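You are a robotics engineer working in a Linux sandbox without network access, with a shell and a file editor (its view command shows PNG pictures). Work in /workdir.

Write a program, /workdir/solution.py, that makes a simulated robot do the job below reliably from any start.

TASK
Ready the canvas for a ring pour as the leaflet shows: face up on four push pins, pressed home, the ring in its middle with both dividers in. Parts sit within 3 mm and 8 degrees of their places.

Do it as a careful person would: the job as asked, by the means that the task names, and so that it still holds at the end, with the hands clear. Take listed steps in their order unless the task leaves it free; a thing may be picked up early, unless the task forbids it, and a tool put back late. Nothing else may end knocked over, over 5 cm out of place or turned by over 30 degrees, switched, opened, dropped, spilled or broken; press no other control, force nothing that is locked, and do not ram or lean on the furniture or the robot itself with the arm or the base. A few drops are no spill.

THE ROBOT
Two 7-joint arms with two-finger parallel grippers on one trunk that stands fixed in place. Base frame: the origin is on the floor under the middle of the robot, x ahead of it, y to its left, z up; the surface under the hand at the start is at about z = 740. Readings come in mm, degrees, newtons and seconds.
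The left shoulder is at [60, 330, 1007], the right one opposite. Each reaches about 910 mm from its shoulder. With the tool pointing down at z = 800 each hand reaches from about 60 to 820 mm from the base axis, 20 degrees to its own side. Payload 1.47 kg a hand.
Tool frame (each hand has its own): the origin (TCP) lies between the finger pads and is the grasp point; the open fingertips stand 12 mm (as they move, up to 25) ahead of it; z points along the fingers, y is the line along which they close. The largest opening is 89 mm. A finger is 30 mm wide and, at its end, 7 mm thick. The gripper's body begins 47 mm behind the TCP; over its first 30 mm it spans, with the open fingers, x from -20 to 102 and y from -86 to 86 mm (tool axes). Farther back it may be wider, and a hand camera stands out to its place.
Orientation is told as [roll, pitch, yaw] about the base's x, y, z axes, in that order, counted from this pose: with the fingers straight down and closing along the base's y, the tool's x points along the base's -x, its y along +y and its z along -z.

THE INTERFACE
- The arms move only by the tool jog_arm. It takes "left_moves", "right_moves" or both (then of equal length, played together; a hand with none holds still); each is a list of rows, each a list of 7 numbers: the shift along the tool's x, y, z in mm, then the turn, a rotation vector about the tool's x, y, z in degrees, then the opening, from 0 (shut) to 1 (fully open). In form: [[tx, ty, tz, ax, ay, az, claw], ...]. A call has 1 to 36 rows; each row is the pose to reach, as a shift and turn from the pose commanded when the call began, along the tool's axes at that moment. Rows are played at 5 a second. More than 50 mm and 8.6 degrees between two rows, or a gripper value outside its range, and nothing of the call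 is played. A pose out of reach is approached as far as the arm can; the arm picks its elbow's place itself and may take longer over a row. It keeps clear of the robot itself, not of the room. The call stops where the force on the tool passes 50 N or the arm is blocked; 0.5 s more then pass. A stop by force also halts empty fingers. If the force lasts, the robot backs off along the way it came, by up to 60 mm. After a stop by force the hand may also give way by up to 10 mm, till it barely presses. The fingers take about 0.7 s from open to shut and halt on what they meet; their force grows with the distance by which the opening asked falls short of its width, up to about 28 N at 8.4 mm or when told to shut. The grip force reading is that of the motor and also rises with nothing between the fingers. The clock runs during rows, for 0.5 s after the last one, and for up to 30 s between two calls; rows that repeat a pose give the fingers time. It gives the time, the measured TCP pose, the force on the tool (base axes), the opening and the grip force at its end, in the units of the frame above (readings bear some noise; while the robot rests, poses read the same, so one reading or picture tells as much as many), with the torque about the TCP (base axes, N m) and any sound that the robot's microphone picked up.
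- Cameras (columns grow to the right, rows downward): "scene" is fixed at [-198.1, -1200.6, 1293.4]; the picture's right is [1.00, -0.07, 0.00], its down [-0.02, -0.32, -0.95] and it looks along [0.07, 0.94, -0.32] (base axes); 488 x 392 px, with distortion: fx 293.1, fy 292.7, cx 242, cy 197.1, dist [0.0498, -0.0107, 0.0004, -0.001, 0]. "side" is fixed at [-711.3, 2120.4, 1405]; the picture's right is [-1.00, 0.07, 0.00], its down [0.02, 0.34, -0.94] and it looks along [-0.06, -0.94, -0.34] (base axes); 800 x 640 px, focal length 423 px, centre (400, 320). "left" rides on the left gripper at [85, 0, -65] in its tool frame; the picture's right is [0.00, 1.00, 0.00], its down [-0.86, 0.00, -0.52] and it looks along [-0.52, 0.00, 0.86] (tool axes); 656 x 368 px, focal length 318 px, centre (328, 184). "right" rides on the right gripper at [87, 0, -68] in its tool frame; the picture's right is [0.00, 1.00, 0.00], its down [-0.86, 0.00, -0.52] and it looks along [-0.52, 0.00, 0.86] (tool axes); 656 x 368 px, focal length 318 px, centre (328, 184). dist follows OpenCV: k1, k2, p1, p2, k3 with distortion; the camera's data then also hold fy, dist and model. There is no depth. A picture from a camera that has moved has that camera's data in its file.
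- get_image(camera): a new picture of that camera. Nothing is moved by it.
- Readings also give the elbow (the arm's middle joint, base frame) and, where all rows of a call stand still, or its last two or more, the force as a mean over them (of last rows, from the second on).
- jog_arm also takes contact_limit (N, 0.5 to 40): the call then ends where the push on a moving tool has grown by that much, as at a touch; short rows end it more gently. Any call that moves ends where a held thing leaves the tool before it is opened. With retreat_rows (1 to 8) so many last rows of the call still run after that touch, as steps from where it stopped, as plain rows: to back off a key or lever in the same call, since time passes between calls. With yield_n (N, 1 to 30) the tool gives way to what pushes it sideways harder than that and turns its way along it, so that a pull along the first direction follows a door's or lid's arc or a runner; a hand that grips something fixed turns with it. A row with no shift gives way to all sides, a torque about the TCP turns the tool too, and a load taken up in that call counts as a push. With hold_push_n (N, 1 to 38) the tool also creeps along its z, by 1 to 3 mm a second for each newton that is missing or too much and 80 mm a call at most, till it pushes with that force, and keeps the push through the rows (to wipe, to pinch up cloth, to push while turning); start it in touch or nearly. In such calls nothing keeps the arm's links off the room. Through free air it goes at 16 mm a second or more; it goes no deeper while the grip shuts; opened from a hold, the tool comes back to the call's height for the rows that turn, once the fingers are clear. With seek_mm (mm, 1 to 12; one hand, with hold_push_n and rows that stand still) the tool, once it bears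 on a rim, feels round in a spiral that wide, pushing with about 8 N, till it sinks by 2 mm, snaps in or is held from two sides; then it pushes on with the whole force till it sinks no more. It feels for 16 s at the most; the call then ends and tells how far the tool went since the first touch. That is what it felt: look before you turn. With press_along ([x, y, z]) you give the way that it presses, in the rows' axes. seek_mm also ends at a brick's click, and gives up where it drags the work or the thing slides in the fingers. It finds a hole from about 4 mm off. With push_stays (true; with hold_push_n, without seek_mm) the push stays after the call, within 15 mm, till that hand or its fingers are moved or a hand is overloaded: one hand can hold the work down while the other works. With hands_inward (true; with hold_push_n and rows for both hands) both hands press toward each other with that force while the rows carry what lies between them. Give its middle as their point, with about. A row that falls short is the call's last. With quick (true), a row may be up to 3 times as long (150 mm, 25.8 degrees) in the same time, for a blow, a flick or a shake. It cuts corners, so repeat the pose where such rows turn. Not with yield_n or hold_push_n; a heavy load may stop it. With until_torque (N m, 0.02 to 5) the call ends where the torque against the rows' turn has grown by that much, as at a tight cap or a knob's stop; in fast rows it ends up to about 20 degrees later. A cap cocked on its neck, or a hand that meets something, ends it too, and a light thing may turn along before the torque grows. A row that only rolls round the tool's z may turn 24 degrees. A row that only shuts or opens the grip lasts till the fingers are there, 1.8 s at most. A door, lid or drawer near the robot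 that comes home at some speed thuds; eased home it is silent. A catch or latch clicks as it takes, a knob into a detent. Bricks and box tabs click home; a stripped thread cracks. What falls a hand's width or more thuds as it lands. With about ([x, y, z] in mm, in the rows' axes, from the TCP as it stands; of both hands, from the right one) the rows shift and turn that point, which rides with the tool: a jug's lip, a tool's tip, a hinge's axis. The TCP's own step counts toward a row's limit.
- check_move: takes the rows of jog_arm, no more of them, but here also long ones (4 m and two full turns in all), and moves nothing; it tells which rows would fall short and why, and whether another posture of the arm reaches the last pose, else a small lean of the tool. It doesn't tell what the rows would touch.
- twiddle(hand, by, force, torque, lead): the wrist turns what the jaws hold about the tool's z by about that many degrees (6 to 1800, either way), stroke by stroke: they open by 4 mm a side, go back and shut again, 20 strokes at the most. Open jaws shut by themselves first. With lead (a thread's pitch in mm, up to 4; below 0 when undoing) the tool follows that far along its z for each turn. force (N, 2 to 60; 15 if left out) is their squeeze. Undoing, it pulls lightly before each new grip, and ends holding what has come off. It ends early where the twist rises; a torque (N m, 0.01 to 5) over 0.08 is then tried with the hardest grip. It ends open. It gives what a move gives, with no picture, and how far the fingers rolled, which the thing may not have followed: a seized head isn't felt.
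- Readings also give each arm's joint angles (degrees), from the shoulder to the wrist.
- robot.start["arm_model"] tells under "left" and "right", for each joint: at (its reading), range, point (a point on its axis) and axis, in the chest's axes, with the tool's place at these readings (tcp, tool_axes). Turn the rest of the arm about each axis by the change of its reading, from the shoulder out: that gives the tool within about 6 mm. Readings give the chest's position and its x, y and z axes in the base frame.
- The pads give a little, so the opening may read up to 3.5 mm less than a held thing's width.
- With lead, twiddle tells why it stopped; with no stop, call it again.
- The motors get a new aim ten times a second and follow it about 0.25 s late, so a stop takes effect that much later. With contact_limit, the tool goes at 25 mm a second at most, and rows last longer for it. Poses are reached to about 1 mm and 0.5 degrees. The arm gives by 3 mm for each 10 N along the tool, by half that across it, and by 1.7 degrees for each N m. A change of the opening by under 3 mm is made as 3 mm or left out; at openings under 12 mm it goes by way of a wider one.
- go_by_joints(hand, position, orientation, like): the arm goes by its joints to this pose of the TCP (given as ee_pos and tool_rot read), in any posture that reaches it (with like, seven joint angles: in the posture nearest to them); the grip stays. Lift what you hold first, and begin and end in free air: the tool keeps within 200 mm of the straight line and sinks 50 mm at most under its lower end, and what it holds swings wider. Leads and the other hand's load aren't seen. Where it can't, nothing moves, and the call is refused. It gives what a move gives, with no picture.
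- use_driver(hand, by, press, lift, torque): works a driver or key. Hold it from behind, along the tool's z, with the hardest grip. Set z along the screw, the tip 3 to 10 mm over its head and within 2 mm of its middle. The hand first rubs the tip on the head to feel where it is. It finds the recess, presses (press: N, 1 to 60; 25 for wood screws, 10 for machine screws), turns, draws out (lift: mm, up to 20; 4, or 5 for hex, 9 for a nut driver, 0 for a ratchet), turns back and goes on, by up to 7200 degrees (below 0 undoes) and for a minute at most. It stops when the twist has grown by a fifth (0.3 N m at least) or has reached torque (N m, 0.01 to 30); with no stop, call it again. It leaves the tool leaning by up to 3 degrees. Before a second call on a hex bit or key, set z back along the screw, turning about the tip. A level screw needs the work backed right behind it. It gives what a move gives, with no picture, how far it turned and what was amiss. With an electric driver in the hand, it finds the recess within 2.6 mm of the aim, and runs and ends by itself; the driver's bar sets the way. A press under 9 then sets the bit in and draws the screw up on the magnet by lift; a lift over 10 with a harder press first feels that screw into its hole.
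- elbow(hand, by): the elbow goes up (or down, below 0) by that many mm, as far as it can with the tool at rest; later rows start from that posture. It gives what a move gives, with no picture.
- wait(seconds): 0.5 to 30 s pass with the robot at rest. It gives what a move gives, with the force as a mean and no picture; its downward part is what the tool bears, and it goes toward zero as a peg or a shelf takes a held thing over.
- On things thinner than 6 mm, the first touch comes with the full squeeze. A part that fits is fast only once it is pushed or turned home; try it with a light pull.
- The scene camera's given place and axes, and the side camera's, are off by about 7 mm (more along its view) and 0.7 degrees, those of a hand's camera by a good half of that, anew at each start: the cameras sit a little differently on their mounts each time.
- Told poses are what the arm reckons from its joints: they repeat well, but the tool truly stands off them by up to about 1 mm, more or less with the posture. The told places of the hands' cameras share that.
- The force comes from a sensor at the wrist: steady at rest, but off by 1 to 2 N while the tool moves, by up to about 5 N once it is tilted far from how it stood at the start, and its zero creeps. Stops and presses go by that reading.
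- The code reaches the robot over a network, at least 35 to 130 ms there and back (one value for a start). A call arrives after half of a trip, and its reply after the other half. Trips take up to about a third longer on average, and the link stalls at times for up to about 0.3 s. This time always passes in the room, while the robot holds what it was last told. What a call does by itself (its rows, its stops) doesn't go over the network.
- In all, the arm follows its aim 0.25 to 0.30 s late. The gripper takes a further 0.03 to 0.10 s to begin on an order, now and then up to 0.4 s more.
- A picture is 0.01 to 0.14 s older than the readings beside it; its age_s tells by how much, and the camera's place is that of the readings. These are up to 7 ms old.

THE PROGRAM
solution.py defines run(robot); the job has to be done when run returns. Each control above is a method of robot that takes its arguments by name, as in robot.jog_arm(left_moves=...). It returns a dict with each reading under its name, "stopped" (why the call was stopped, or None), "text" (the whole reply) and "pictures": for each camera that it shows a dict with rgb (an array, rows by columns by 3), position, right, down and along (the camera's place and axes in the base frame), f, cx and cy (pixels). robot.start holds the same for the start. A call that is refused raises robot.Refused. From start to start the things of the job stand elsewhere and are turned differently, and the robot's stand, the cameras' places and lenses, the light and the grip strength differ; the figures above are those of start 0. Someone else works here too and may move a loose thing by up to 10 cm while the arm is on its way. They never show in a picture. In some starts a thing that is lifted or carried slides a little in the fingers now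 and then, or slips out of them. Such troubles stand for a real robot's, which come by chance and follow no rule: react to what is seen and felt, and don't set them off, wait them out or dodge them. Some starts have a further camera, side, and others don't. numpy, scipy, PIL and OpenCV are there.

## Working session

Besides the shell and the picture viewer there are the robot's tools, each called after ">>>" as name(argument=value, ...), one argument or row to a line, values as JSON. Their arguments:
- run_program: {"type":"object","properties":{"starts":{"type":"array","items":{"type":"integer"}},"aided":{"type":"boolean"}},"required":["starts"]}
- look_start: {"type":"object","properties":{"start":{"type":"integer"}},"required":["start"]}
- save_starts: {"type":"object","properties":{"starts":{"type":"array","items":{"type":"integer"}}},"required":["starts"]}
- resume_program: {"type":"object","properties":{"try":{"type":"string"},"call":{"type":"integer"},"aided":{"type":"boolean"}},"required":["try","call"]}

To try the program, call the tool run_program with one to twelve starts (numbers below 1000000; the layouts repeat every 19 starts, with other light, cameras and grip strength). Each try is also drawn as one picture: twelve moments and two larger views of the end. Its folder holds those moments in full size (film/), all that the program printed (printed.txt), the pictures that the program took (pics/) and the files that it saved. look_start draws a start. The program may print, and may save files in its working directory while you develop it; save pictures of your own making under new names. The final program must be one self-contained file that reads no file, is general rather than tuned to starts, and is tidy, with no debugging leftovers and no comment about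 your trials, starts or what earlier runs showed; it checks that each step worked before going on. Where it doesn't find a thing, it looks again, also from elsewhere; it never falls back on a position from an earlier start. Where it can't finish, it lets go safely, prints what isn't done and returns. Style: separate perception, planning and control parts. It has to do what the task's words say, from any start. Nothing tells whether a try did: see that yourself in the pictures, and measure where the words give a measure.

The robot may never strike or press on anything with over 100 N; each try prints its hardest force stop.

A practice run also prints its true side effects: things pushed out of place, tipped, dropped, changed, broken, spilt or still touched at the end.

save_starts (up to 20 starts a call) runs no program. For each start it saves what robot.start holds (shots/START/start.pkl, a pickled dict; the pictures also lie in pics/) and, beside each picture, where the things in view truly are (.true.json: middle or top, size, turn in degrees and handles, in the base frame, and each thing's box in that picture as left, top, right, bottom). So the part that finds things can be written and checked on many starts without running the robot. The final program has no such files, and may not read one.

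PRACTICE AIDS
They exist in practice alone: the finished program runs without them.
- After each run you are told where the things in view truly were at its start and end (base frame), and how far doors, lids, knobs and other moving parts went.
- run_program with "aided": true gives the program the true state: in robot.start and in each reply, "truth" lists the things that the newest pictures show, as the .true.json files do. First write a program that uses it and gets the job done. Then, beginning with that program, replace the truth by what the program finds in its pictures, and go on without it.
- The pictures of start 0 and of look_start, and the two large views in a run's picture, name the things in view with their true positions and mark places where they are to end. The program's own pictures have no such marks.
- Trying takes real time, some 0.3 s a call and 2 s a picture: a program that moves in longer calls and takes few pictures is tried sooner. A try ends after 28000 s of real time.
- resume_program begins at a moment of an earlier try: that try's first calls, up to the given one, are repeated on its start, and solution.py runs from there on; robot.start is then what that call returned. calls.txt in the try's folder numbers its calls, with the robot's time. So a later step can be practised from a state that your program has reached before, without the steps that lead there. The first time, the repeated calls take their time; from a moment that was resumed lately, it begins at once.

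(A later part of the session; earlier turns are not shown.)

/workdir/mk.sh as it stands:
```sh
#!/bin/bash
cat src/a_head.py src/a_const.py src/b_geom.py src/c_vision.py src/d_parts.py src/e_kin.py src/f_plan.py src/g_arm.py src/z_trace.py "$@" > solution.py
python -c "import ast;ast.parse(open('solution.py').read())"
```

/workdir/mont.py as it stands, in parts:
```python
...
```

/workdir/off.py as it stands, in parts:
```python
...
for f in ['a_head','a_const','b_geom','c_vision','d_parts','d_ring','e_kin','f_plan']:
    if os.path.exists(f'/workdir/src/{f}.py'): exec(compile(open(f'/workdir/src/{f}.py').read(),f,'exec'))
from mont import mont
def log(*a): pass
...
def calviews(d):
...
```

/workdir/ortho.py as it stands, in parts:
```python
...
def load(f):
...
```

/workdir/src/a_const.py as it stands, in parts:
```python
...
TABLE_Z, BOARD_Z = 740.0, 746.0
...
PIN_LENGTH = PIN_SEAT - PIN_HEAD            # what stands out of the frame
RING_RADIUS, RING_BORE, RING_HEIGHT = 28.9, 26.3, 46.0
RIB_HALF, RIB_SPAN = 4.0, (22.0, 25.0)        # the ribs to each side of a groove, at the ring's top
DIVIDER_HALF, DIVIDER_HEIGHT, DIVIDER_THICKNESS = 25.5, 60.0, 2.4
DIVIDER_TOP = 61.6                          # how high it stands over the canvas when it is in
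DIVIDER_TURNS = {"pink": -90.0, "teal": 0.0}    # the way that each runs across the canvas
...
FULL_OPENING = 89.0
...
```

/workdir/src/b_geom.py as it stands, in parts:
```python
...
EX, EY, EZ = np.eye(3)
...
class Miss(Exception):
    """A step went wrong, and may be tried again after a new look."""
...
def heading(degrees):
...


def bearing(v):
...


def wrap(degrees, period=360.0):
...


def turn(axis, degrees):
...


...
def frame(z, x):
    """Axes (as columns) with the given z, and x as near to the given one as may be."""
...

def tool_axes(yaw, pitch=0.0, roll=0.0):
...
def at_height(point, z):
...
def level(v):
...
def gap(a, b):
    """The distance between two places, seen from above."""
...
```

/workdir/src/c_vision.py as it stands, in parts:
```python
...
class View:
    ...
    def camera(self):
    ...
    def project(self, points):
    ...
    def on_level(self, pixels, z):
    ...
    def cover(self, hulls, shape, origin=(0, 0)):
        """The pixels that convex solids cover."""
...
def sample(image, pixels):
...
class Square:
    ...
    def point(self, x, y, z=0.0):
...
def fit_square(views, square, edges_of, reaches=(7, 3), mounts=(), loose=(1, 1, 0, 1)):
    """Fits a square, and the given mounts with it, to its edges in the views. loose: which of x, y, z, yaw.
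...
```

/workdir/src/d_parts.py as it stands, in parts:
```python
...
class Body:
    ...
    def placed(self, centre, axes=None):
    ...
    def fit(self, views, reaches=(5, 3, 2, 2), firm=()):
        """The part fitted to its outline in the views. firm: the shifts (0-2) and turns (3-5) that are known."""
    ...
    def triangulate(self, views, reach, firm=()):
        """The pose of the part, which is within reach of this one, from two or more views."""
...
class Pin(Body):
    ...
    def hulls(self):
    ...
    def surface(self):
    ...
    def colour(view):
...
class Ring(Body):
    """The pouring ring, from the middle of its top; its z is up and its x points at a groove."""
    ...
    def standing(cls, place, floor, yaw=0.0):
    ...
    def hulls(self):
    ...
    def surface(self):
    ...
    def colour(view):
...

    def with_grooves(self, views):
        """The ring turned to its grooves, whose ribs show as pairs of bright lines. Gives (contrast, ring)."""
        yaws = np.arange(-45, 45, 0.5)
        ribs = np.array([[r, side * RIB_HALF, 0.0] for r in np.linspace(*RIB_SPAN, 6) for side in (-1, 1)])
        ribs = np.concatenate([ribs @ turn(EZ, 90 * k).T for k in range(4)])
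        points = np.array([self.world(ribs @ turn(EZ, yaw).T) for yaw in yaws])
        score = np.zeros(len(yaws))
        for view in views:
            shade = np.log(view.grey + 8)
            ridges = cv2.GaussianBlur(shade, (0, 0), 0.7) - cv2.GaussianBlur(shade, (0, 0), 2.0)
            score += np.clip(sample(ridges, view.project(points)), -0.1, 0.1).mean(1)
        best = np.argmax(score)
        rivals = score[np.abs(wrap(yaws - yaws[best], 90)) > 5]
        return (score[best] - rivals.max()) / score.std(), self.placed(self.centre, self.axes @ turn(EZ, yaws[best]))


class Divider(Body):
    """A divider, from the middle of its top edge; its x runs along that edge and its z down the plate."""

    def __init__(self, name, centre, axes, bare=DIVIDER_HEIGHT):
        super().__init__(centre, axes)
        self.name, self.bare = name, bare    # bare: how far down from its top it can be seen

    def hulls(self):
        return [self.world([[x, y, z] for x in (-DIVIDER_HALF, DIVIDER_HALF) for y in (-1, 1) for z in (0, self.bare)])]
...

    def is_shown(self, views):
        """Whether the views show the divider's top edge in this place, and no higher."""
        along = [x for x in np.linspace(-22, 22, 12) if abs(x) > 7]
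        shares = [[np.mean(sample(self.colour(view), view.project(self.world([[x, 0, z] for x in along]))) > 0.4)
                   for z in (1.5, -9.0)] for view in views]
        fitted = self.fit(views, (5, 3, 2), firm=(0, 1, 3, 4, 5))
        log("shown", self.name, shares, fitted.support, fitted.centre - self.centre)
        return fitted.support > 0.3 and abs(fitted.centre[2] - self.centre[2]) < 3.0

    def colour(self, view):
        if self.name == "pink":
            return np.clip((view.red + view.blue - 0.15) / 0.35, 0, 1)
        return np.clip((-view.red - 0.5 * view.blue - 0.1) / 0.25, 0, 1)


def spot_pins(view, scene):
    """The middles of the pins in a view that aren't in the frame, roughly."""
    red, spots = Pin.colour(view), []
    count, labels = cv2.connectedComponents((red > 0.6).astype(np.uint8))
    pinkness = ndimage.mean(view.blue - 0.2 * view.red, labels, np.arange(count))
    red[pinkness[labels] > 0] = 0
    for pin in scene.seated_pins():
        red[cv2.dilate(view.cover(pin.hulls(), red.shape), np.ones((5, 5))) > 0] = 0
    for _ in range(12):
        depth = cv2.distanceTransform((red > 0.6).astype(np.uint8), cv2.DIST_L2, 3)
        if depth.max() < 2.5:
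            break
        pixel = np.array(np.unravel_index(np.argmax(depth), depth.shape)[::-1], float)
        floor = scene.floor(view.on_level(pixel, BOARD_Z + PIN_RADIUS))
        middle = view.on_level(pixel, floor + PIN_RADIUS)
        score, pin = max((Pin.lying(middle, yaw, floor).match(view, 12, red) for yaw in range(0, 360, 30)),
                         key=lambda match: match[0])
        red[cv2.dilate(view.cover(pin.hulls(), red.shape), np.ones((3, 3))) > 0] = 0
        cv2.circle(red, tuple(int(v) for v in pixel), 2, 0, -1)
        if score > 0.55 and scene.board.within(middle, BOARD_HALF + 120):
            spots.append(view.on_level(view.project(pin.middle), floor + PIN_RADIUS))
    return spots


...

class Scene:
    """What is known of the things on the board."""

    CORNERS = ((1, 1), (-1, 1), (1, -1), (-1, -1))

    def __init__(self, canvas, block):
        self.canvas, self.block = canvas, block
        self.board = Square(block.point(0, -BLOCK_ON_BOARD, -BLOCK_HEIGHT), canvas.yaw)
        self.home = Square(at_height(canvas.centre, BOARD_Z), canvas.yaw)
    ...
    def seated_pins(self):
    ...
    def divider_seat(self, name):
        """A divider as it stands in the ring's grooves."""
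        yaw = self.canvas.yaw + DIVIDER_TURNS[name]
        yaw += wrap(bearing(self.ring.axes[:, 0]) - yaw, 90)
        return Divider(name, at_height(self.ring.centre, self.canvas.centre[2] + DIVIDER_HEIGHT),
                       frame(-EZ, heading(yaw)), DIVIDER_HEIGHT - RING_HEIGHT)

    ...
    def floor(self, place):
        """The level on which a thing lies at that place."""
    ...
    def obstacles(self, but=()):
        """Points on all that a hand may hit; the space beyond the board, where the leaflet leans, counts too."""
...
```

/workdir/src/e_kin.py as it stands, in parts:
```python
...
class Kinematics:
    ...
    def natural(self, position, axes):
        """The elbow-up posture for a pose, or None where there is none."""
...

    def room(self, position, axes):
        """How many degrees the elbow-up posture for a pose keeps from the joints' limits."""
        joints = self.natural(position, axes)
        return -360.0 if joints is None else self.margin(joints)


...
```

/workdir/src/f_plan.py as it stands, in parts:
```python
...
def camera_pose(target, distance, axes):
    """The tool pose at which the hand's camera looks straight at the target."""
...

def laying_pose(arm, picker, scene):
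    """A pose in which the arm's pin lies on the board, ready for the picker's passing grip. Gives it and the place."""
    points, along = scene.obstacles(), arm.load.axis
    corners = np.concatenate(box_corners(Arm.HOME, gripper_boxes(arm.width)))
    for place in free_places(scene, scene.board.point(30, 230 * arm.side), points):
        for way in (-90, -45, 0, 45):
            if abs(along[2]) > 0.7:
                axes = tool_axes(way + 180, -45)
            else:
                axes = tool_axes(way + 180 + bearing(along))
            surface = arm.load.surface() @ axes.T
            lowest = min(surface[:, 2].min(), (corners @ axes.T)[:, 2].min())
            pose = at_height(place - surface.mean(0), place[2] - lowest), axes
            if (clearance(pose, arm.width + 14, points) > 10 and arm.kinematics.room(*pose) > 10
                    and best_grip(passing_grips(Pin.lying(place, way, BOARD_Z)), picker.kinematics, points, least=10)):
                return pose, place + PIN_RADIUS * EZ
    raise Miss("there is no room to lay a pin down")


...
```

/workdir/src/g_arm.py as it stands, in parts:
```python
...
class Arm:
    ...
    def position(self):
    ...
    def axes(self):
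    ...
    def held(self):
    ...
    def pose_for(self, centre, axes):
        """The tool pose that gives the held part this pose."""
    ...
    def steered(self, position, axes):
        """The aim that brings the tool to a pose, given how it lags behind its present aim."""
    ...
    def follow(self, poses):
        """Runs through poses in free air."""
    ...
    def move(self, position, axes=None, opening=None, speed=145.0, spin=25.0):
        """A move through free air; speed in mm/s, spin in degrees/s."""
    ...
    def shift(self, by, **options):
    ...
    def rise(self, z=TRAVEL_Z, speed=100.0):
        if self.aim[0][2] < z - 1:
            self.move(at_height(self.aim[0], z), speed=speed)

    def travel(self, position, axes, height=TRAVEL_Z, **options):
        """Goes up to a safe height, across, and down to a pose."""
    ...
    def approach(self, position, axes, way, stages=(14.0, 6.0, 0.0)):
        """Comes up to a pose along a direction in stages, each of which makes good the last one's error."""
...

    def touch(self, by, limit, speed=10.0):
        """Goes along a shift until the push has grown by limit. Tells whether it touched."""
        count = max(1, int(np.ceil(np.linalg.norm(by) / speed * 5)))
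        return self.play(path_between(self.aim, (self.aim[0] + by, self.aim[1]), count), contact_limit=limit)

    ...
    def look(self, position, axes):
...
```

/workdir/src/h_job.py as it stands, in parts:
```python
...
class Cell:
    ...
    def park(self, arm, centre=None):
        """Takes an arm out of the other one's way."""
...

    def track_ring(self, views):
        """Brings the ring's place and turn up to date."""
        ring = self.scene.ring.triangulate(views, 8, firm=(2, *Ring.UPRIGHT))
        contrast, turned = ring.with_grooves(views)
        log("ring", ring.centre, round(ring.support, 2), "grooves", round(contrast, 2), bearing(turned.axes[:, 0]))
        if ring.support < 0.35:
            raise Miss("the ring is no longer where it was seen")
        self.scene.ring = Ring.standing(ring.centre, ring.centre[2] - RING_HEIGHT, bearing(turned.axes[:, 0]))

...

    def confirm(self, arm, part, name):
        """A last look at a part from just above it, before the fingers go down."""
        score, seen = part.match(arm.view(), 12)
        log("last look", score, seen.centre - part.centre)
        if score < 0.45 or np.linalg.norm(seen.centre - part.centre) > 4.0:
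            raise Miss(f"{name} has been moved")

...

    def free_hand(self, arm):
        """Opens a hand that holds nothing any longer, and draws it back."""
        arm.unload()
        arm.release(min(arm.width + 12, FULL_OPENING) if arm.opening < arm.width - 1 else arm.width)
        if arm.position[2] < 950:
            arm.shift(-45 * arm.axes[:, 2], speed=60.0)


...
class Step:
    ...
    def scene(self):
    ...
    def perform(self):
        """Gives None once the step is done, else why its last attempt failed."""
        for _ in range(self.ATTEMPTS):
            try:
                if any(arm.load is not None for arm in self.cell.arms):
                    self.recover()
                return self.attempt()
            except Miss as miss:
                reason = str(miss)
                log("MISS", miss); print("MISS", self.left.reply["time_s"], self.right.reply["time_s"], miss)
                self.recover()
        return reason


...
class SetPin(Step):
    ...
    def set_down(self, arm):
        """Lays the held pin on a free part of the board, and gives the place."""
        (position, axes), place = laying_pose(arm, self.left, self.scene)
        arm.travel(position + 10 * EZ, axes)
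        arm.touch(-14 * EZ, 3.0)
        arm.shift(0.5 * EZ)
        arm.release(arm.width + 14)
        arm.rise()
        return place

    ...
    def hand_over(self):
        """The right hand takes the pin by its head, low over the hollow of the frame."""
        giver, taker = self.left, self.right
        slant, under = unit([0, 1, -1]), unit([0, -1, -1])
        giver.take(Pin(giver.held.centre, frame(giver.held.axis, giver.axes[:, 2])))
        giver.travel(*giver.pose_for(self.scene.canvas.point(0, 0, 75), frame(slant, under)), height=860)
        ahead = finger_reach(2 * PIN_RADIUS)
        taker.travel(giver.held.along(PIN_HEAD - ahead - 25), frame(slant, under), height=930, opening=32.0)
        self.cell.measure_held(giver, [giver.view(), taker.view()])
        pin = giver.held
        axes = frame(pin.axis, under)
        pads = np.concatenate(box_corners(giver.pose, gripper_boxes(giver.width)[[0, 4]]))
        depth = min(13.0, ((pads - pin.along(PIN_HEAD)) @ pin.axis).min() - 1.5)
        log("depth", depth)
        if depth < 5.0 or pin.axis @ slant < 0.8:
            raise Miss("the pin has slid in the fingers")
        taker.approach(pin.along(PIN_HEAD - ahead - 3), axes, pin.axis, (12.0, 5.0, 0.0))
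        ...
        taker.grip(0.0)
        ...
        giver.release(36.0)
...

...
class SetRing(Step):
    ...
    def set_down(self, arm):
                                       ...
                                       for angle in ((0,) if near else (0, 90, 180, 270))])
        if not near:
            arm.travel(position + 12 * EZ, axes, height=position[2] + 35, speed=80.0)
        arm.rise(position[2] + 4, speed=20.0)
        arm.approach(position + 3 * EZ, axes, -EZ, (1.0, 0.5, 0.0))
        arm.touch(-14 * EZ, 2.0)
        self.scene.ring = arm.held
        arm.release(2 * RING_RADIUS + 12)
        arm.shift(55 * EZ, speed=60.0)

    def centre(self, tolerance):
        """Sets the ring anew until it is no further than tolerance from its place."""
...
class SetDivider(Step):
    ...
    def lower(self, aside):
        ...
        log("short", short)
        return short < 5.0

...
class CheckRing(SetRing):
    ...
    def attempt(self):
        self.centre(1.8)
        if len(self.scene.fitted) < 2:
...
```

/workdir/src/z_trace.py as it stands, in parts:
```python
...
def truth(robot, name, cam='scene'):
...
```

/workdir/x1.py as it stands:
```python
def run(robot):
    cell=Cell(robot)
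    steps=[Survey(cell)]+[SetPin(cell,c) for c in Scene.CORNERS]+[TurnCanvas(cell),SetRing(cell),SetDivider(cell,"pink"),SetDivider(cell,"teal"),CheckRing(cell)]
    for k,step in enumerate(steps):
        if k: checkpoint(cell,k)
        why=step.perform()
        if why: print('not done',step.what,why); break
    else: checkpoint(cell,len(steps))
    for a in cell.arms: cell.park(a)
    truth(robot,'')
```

```bash
cd /workdir && cat > ed.py <<'E'
def sub(f,a,b):
    f='/workdir/src/'+f+'.py'
    s=open(f).read(); assert s.count(a)==1,(f,s.count(a),a); open(f,'w').write(s.replace(a,b))
def between(f,a,b,new):
    """replace from the start of a up to (not including) b"""
    f='/workdir/src/'+f+'.py'
    s=open(f).read(); assert s.count(a)==1,(f,s.count(a),a); i=s.index(a); j=s.index(b,i+1) if b else len(s)
    open(f,'w').write(s[:i]+new+s[j:])
E
python - <<'E'
from ed import *
sub('a_const','28.9, 26.3, 46.0','28.9, 26.1, 46.0')
between('d_parts','    def with_grooves','class Divider','''    def groove_yaw(self, views):
        """The bearing of a groove; the ribs to each side of the grooves show as bright lines."""
        yaws = np.arange(-45, 45, 0.5)
        ribs = np.array([[r, side * RIB_HALF, 0.0] for r in np.linspace(*RIB_SPAN, 6) for side in (-1, 1)])
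        ribs = np.concatenate([ribs @ turn(EZ, 90 * k).T for k in range(4)])
        points = self.centre + np.array([ribs @ turn(EZ, yaw).T for yaw in yaws])
        score = np.zeros(len(yaws))
        for view in views:
            shade = np.log(view.grey + 8)
            ridges = cv2.GaussianBlur(shade, (0, 0), 0.7) - cv2.GaussianBlur(shade, (0, 0), 2.0)
            score += np.clip(sample(ridges, view.project(points)), -0.1, 0.1).mean(1)
        return yaws[np.argmax(score)]


''')
between('d_parts','    def is_shown','    def colour(self, view):\n        if self.name','')
sub('d_parts','''class Scene:''','''def spot_fitted(views, name, ring):
    """The divider of that name if the views show it right down in the ring's grooves, else None."""
    top, yaws = ring.centre + (DIVIDER_TOP - RING_HEIGHT) * EZ, np.arange(0, 180, 0.5)
    plate = Divider(name, top, frame(-EZ, EX), DIVIDER_TOP - RING_HEIGHT)
    along = np.array([x for x in np.linspace(-22, 22, 12) if abs(x) > 7])
    edges = top - 0.5 * EZ + along[:, None] * np.array([heading(yaw) for yaw in yaws])[:, None]
    score = np.min([sample(plate.colour(view), view.project(edges)).mean(1) for view in views], axis=0)
    best = yaws[np.argmax(score)]
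    weights = np.maximum(score - 0.5 * score.max(), 0) + 1e-9
    plate.axes = frame(-EZ, heading(best + np.average(wrap(yaws - best, 180), weights=weights)))
    fitted = plate.fit(views, (6, 3, 2), firm=(0, 1, 3, 4, 5))
    log("shown", name, score.max(), bearing(plate.axes[:, 0]), fitted.support, fitted.centre - top)
    return plate if score.max() > 0.5 and fitted.support > 0.12 and abs(fitted.centre[2] - top[2]) < 4.0 else None


class Scene:''')
sub('d_parts','''self.canvas.centre[2] + DIVIDER_HEIGHT),
                       frame(-EZ, heading(yaw)), DIVIDER_HEIGHT - RING_HEIGHT)''','''self.canvas.centre[2] + DIVIDER_TOP),
                       frame(-EZ, heading(yaw)), DIVIDER_TOP - RING_HEIGHT)''')
sub('d_parts','''    for pin in scene.seated_pins():
        red[cv2.dilate(view.cover(pin.hulls(), red.shape), np.ones((5, 5))) > 0] = 0''','''    for part in [*scene.seated_pins(), *scene.dividers.values()]:
        red[cv2.dilate(view.cover(part.hulls(), red.shape), np.ones((5, 5))) > 0] = 0''')
E
cat > t18.py <<'E'
from off import *
import off
off.log=print
for s in (1,2,5,6):
    V,_=calviews(f'runs/013_start{s}')
    ks=sorted(V)
    for a,b in zip(ks,ks[1:]):
        va,vb=V[a],V[b]
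        if abs(va.position[2]-1056)<6 and va.camera()[1][2,2]<-0.99 and abs(vb.camera()[1][2,2]+0.856)<0.02:
            c=va.on_level(va.centre,832)
            r=Ring.standing(c,786).triangulate([va,vb],8,firm=(2,3,4));print(s,a,r.centre,round(r.support,2),r.groove_yaw([va,vb]))
            r.centre[2]=832
            for n in DIVIDER_TURNS: spot_fitted([va,vb],n,r)
E
python t18.py | awk '!/shown (pink|teal) 0.0 /' | cut -c1-120
```

```text
1 550 [472.07  83.77 830.03] 0.93 0.5
1 600 [471.61  83.65 830.66] 0.89 2.0
shown pink 1.0 91.77440892072542 0.3695171248154386 [-0.44 -0.15  0.18]
1 649 [471.32  84.86 831.11] 0.82 1.0
shown pink 1.0 89.85077855052162 0.27452107012258264 [ 0.14 -0.21  0.62]
shown teal 1.0 1.580881308777798 0.46618174675151175 [ 0.3   0.47 -0.64]
1 667 [471.49  84.83 830.53] 0.85 9.5
shown pink 1.0 90.17724396620551 0.24489580923479498 [ 0.2  -0.22  1.12]
shown teal 1.0 1.6226052798040302 0.4663143285022332 [0.18 0.39 0.26]
1 690 [472.72  82.97 830.2 ] 0.86 -7.0
shown pink 1.0 81.65689645941139 0.31665563274548814 [ 0.28 -0.06  0.93]
shown teal 1.0 172.9167370822356 0.42364522588426057 [0.27 0.37 0.15]
1 714 [473.83  83.73 830.25] 0.86 1.0
shown pink 1.0 90.30900019866218 0.16674545711107808 [-0.13 -0.08  0.77]
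shown teal 1.0 1.4967645417283353 0.4717098592333489 [ 0.24  0.4  -0.  ]
1 732 [473.44  83.79 830.38] 0.86 1.0
shown pink 1.0 90.1954361975128 0.4006997359872867 [ 0.21 -0.09  1.01]
shown teal 1.0 1.528797961762814 0.5215839775682574 [0.41 0.42 0.91]
2 559 [470.21  32.93 831.4 ] 0.84 -0.5
shown pink 1.0 89.21891670324311 0.3138077936515382 [-0.23 -0.03  0.1 ]
5 502 [471.13 -66.12 831.18] 0.78 1.0
5 525 [473.39 -65.77 830.29] 0.79 0.0
5 575 [473.19 -65.68 831.53] 0.75 -1.0
shown pink 1.0 89.04515366873113 0.3342316498295628 [ 0.05 -0.16  1.73]
5 593 [472.97 -65.54 831.3 ] 0.76 -1.0
shown pink 1.0 88.89867088439092 0.2904063385283083 [-0.19  0.03  0.49]
5 619 [473.08 -65.58 831.28] 0.76 -1.0
shown pink 1.0 88.90120149152554 0.29376135257992037 [-0.13  0.02  0.64]
5 646 [473.22 -65.61 831.41] 0.73 -1.0
shown pink 1.0 88.92791246595519 0.30949771229685125 [-0.28 -0.04  0.72]
5 696 [472.97 -65.13 830.45] 0.82 -1.5
shown pink 1.0 88.31261649106209 0.33375052405232386 [ 0.22 -0.22  1.11]
shown teal 1.0 -0.6718887343676025 0.5024724319564049 [-0.12 -0.18 -0.2 ]
5 720 [471.9  -66.12 831.51] 0.79 1.0
shown pink 1.0 90.37072699394065 0.35051459011710584 [ 0.14 -0.14  1.65]
shown teal 1.0 1.5453312778342125 0.4430144475281 [-0.27  0.16 -0.5 ]
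5 738 [471.89 -65.87 831.36] 0.74 0.5
shown pink 1.0 90.57623336673346 0.3313107281872482 [-0.04 -0.16  0.98]
shown teal 0.9990827 1.8113821827989403 0.3629950610993998 [-0.34  0.2  -0.93]
5 755 [471.88 -65.86 831.53] 0.79 0.5
shown pink 1.0 90.61804101191464 0.35406576186026817 [ 0.05 -0.15  1.49]
shown teal 1.0 1.6702224484991897 0.40185502170374426 [-0.31  0.11 -0.47]
5 772 [471.58 -65.84 830.19] 0.79 1.0
shown pink 1.0 90.28504699216434 0.3560749261916359 [ 0.13 -0.15  0.82]
shown teal 1.0 1.7832806679760709 0.4099773411733862 [-0.29  0.2  -1.1 ]
5 792 [471.64 -66.02 831.27] 0.78 1.0
shown pink 1.0 90.47206182217637 0.3519926332621264 [ 0.18 -0.07  0.78]
shown teal 1.0 1.4974133941811276 0.4287204366618581 [-0.23  0.1  -0.74]
5 815 [472.31 -67.65 831.53] 0.81 -7.0
shown pink 1.0 82.53502331971059 0.3704296009179767 [0.06 0.03 1.09]
shown teal 1.0 173.2668275901067 0.4457064802497789 [-0.07  0.03  0.44]
5 839 [471.67 -65.61 831.44] 0.74 1.0
shown pink 1.0 90.61513513277478 0.358947947605244 [-0.08 -0.19  1.69]
shown teal 0.9998741 1.3420040224460834 0.3473075058532997 [-0.35  0.49 -1.12]
```

```bash
cd /workdir && python - <<'E'
from ed import *
sub('d_parts','fitted.support > 0.12','fitted.support > 0.08')
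between('h_job','    def track_ring','    def confirm','''    def track_ring(self, views, names=()):
        """Brings the ring's place and turn up to date, and gives those of the named dividers that are in it."""
        old = self.scene.ring
        ring = old.triangulate(views, 8, firm=(2, *Ring.UPRIGHT))
        log("ring", ring.centre, round(ring.support, 2), ring.groove_yaw(views))
        if ring.support < 0.4:
            raise Miss("the ring is no longer where it was seen")
        ring.centre[2] = self.scene.floor(ring.centre) + RING_HEIGHT
        plates = [plate for plate in (spot_fitted(views, name, ring) for name in names) if plate]
        if plates:
            yaw = bearing(plates[-1].axes[:, 0])
        else:
            yaw = bearing(old.axes[:, 0]) if self.scene.fitted and not names else ring.groove_yaw(views)
        self.scene.ring = ring.placed(ring.centre, turn(EZ, yaw))
        return [plate.name for plate in plates]

    def inspect(self):
        """Measures the face-up canvas and the ring on it, and sees which dividers are in."""
        scene, arm = self.scene, self.right
        self.park(self.left)
        arm.rise(950)
        arm.opening = FULL_OPENING
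        views = [arm.look(*camera_pose(scene.canvas.point(0, 0, 20), distance, tool_axes(yaw, pitch)))
                 for distance, yaw, pitch in ((250, 180, 31), (230, 130, 0))]
        canvas, share = fit_square(views, scene.canvas, face_edges, (8, 4, 3))
        log("face", canvas.centre, canvas.yaw, share)
        if share < 0.5:
            raise Miss("the canvas is no longer where it was seen")
        scene.canvas = canvas
        scene.fitted = self.track_ring(views, DIVIDER_TURNS)

''')
# reach
sub('e_kin','''    def room(self''','''    def drawn_in(self, position, axes):
        """The position, moved level towards the shoulder as far as it takes to keep the elbow bent."""
        for _ in range(10):
            joints = self.natural(position, axes)
            if gap(position, self.points[0]) < 600 or (joints is not None and joints[3] > 32):
                break
            position = position + 15 * level(self.points[0] - position)
        return position

    def room(self''')
sub('g_arm','''            self.move(at_height(self.aim[0], z), speed=speed)''','''            self.move(self.kinematics.drawn_in(at_height(self.aim[0], z), self.aim[1]), speed=speed)''')
sub('g_arm','''    def touch(self''','''    def settle(self, position, axes):
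        """Corrects the tool's pose again and again, until it is very near to the given one."""
        for _ in range(5):
            if np.linalg.norm(self.position - position) < 0.45:
                break
            aim, aim_axes = self.steered(position, axes)
            self.follow([(0.3 * self.aim[0] + 0.7 * aim, aim_axes)] * 2)

    def touch(self''')
# low carry
sub('f_plan','''def laying_pose''','''def low_route(points, begin, end, radius, least):
    """Places by way of which a load gets from begin to end lowest over the points, and the height of its underside."""
    def height(a, b):
        way = (b - a)[:2]
        shares = np.clip((points[:, :2] - a[:2]) @ way / (way @ way + 1e-9), 0, 1)
        return points[gap(points[:, :2], a[:2] + shares[:, None] * way) < radius, 2].max(initial=least)

    routes = [[begin, end]] + [[begin, begin + (end - begin) * share + step * heading(angle), end]
                               for share in (0, 0.5) for step in (30, 60) for angle in range(0, 360, 45)]
    rated = [(max(height(a, b) for a, b in zip(route, route[1:])), route) for route in routes]
    top, route = min(rated, key=lambda entry: entry[0] + 0.15 * sum(gap(a, b) for a, b in zip(entry[1], entry[1][1:])))
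    return route[1:], top + 8.0


def laying_pose''')
sub('h_job','''    def free_hand''','''    def carry(self, arm, position, axes, radius):
        """Takes the hand's load to above a pose, low over the things, so that it wouldn't fall far."""
        points, begin = self.scene.obstacles(), arm.aim
        route, underside = low_route(points, arm.held.middle, position + axes @ arm.load.middle, radius,
                                     BOARD_Z + 2 * PIN_RADIUS)
        height = max(position[2], arm.position[2] + underside - arm.held.surface()[:, 2].min())
        log("carry", len(route), underside, height - arm.position[2])
        arm.rise(height, speed=50.0)
        for place in route[:-1]:
            arm.move(at_height(place - begin[1] @ arm.load.middle, height), speed=70.0)
        arm.move(at_height(position, height), axes, speed=70.0)

    def free_hand''')
sub('h_job','''        arm.travel(position + 10 * EZ, axes)
        arm.touch(-14 * EZ, 3.0)''','''        if arm is self.left and arm.axes[2, 2] < -0.99:
            self.cell.carry(arm, position + 10 * EZ, axes, 45.0)
            arm.move(position + 10 * EZ, axes, speed=60.0)
        else:
            arm.travel(position + 10 * EZ, axes)
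        arm.touch(-14 * EZ, 3.0)''')
sub('h_job','''        giver.travel(*giver.pose_for(self.scene.canvas.point(0, 0, 75), frame(slant, under)), height=860)
''','''        self.cell.carry(giver, *giver.pose_for(self.scene.canvas.centre, frame(EY, -EZ)), 45.0)
        giver.shift((self.scene.canvas.centre[2] + 45 - giver.held.centre[2]) * EZ, speed=60.0)
        giver.move(*giver.pose_for(self.scene.canvas.point(0, 0, 75), frame(slant, under)), speed=60.0)
''')
sub('h_job','''        if not near:
            arm.travel(position + 12 * EZ, axes, height=position[2] + 35, speed=80.0)
        arm.rise(position[2] + 4, speed=20.0)
        arm.approach(position + 3 * EZ, axes, -EZ, (1.0, 0.5, 0.0))
        arm.touch(-14 * EZ, 2.0)
''','''        if not near:
            self.cell.carry(arm, position, axes, RING_RADIUS + 18)
        arm.rise(position[2] + 4, speed=20.0)
        arm.approach(position + 4 * EZ, axes, -EZ, (1.0, 0.0))
        arm.touch(-14 * EZ, 2.0)
        arm.settle(at_height(position, arm.position[2] + 0.8), axes)
        log("ring set", arm.held.centre - canvas.centre, arm.force)
''')
sub('h_job','return short < 5.0','return short < 3.5')
sub('h_job','self.centre(1.8)','self.centre(1.6)')
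E
grep -n "RING_HEIGHT + 2\|DIVIDER_HEIGHT + 10\|DIVIDER_HEIGHT / 4" src/h_job.py
```

```text
615:        position, axes = self.over_ring(DIVIDER_HEIGHT + 10, "teal")
625:        arm.move(*self.over_ring(DIVIDER_HEIGHT + 10, aside=aside))
626:        first = RING_HEIGHT + 2 if self.name == "pink" else RING_HEIGHT + DIVIDER_HEIGHT / 4 + 1
629:        for height in (RING_HEIGHT + 2, 36, 24, 12, -2):
```

```bash
cd /workdir && python - <<'E'
from ed import *
sub('h_job','first = RING_HEIGHT + 2 if self.name == "pink" else RING_HEIGHT + DIVIDER_HEIGHT / 4 + 1','first = (RING_HEIGHT if self.name == "pink" else DIVIDER_HEIGHT) + 2')
sub('h_job','for height in (RING_HEIGHT + 2, 36, 24, 12, -2):','for height in (RING_HEIGHT + 2, 36, 24, 12, -3):')
sub('h_job','''print("MISS", self.left.reply["time_s"], self.right.reply["time_s"], miss)''','''print("MISS", max(self.left.reply["time_s"], self.right.reply["time_s"]), miss); truth(self.left.robot, '')''')
E
./mk.sh src/h_job.py x1.py
```

```text
(no output)
```

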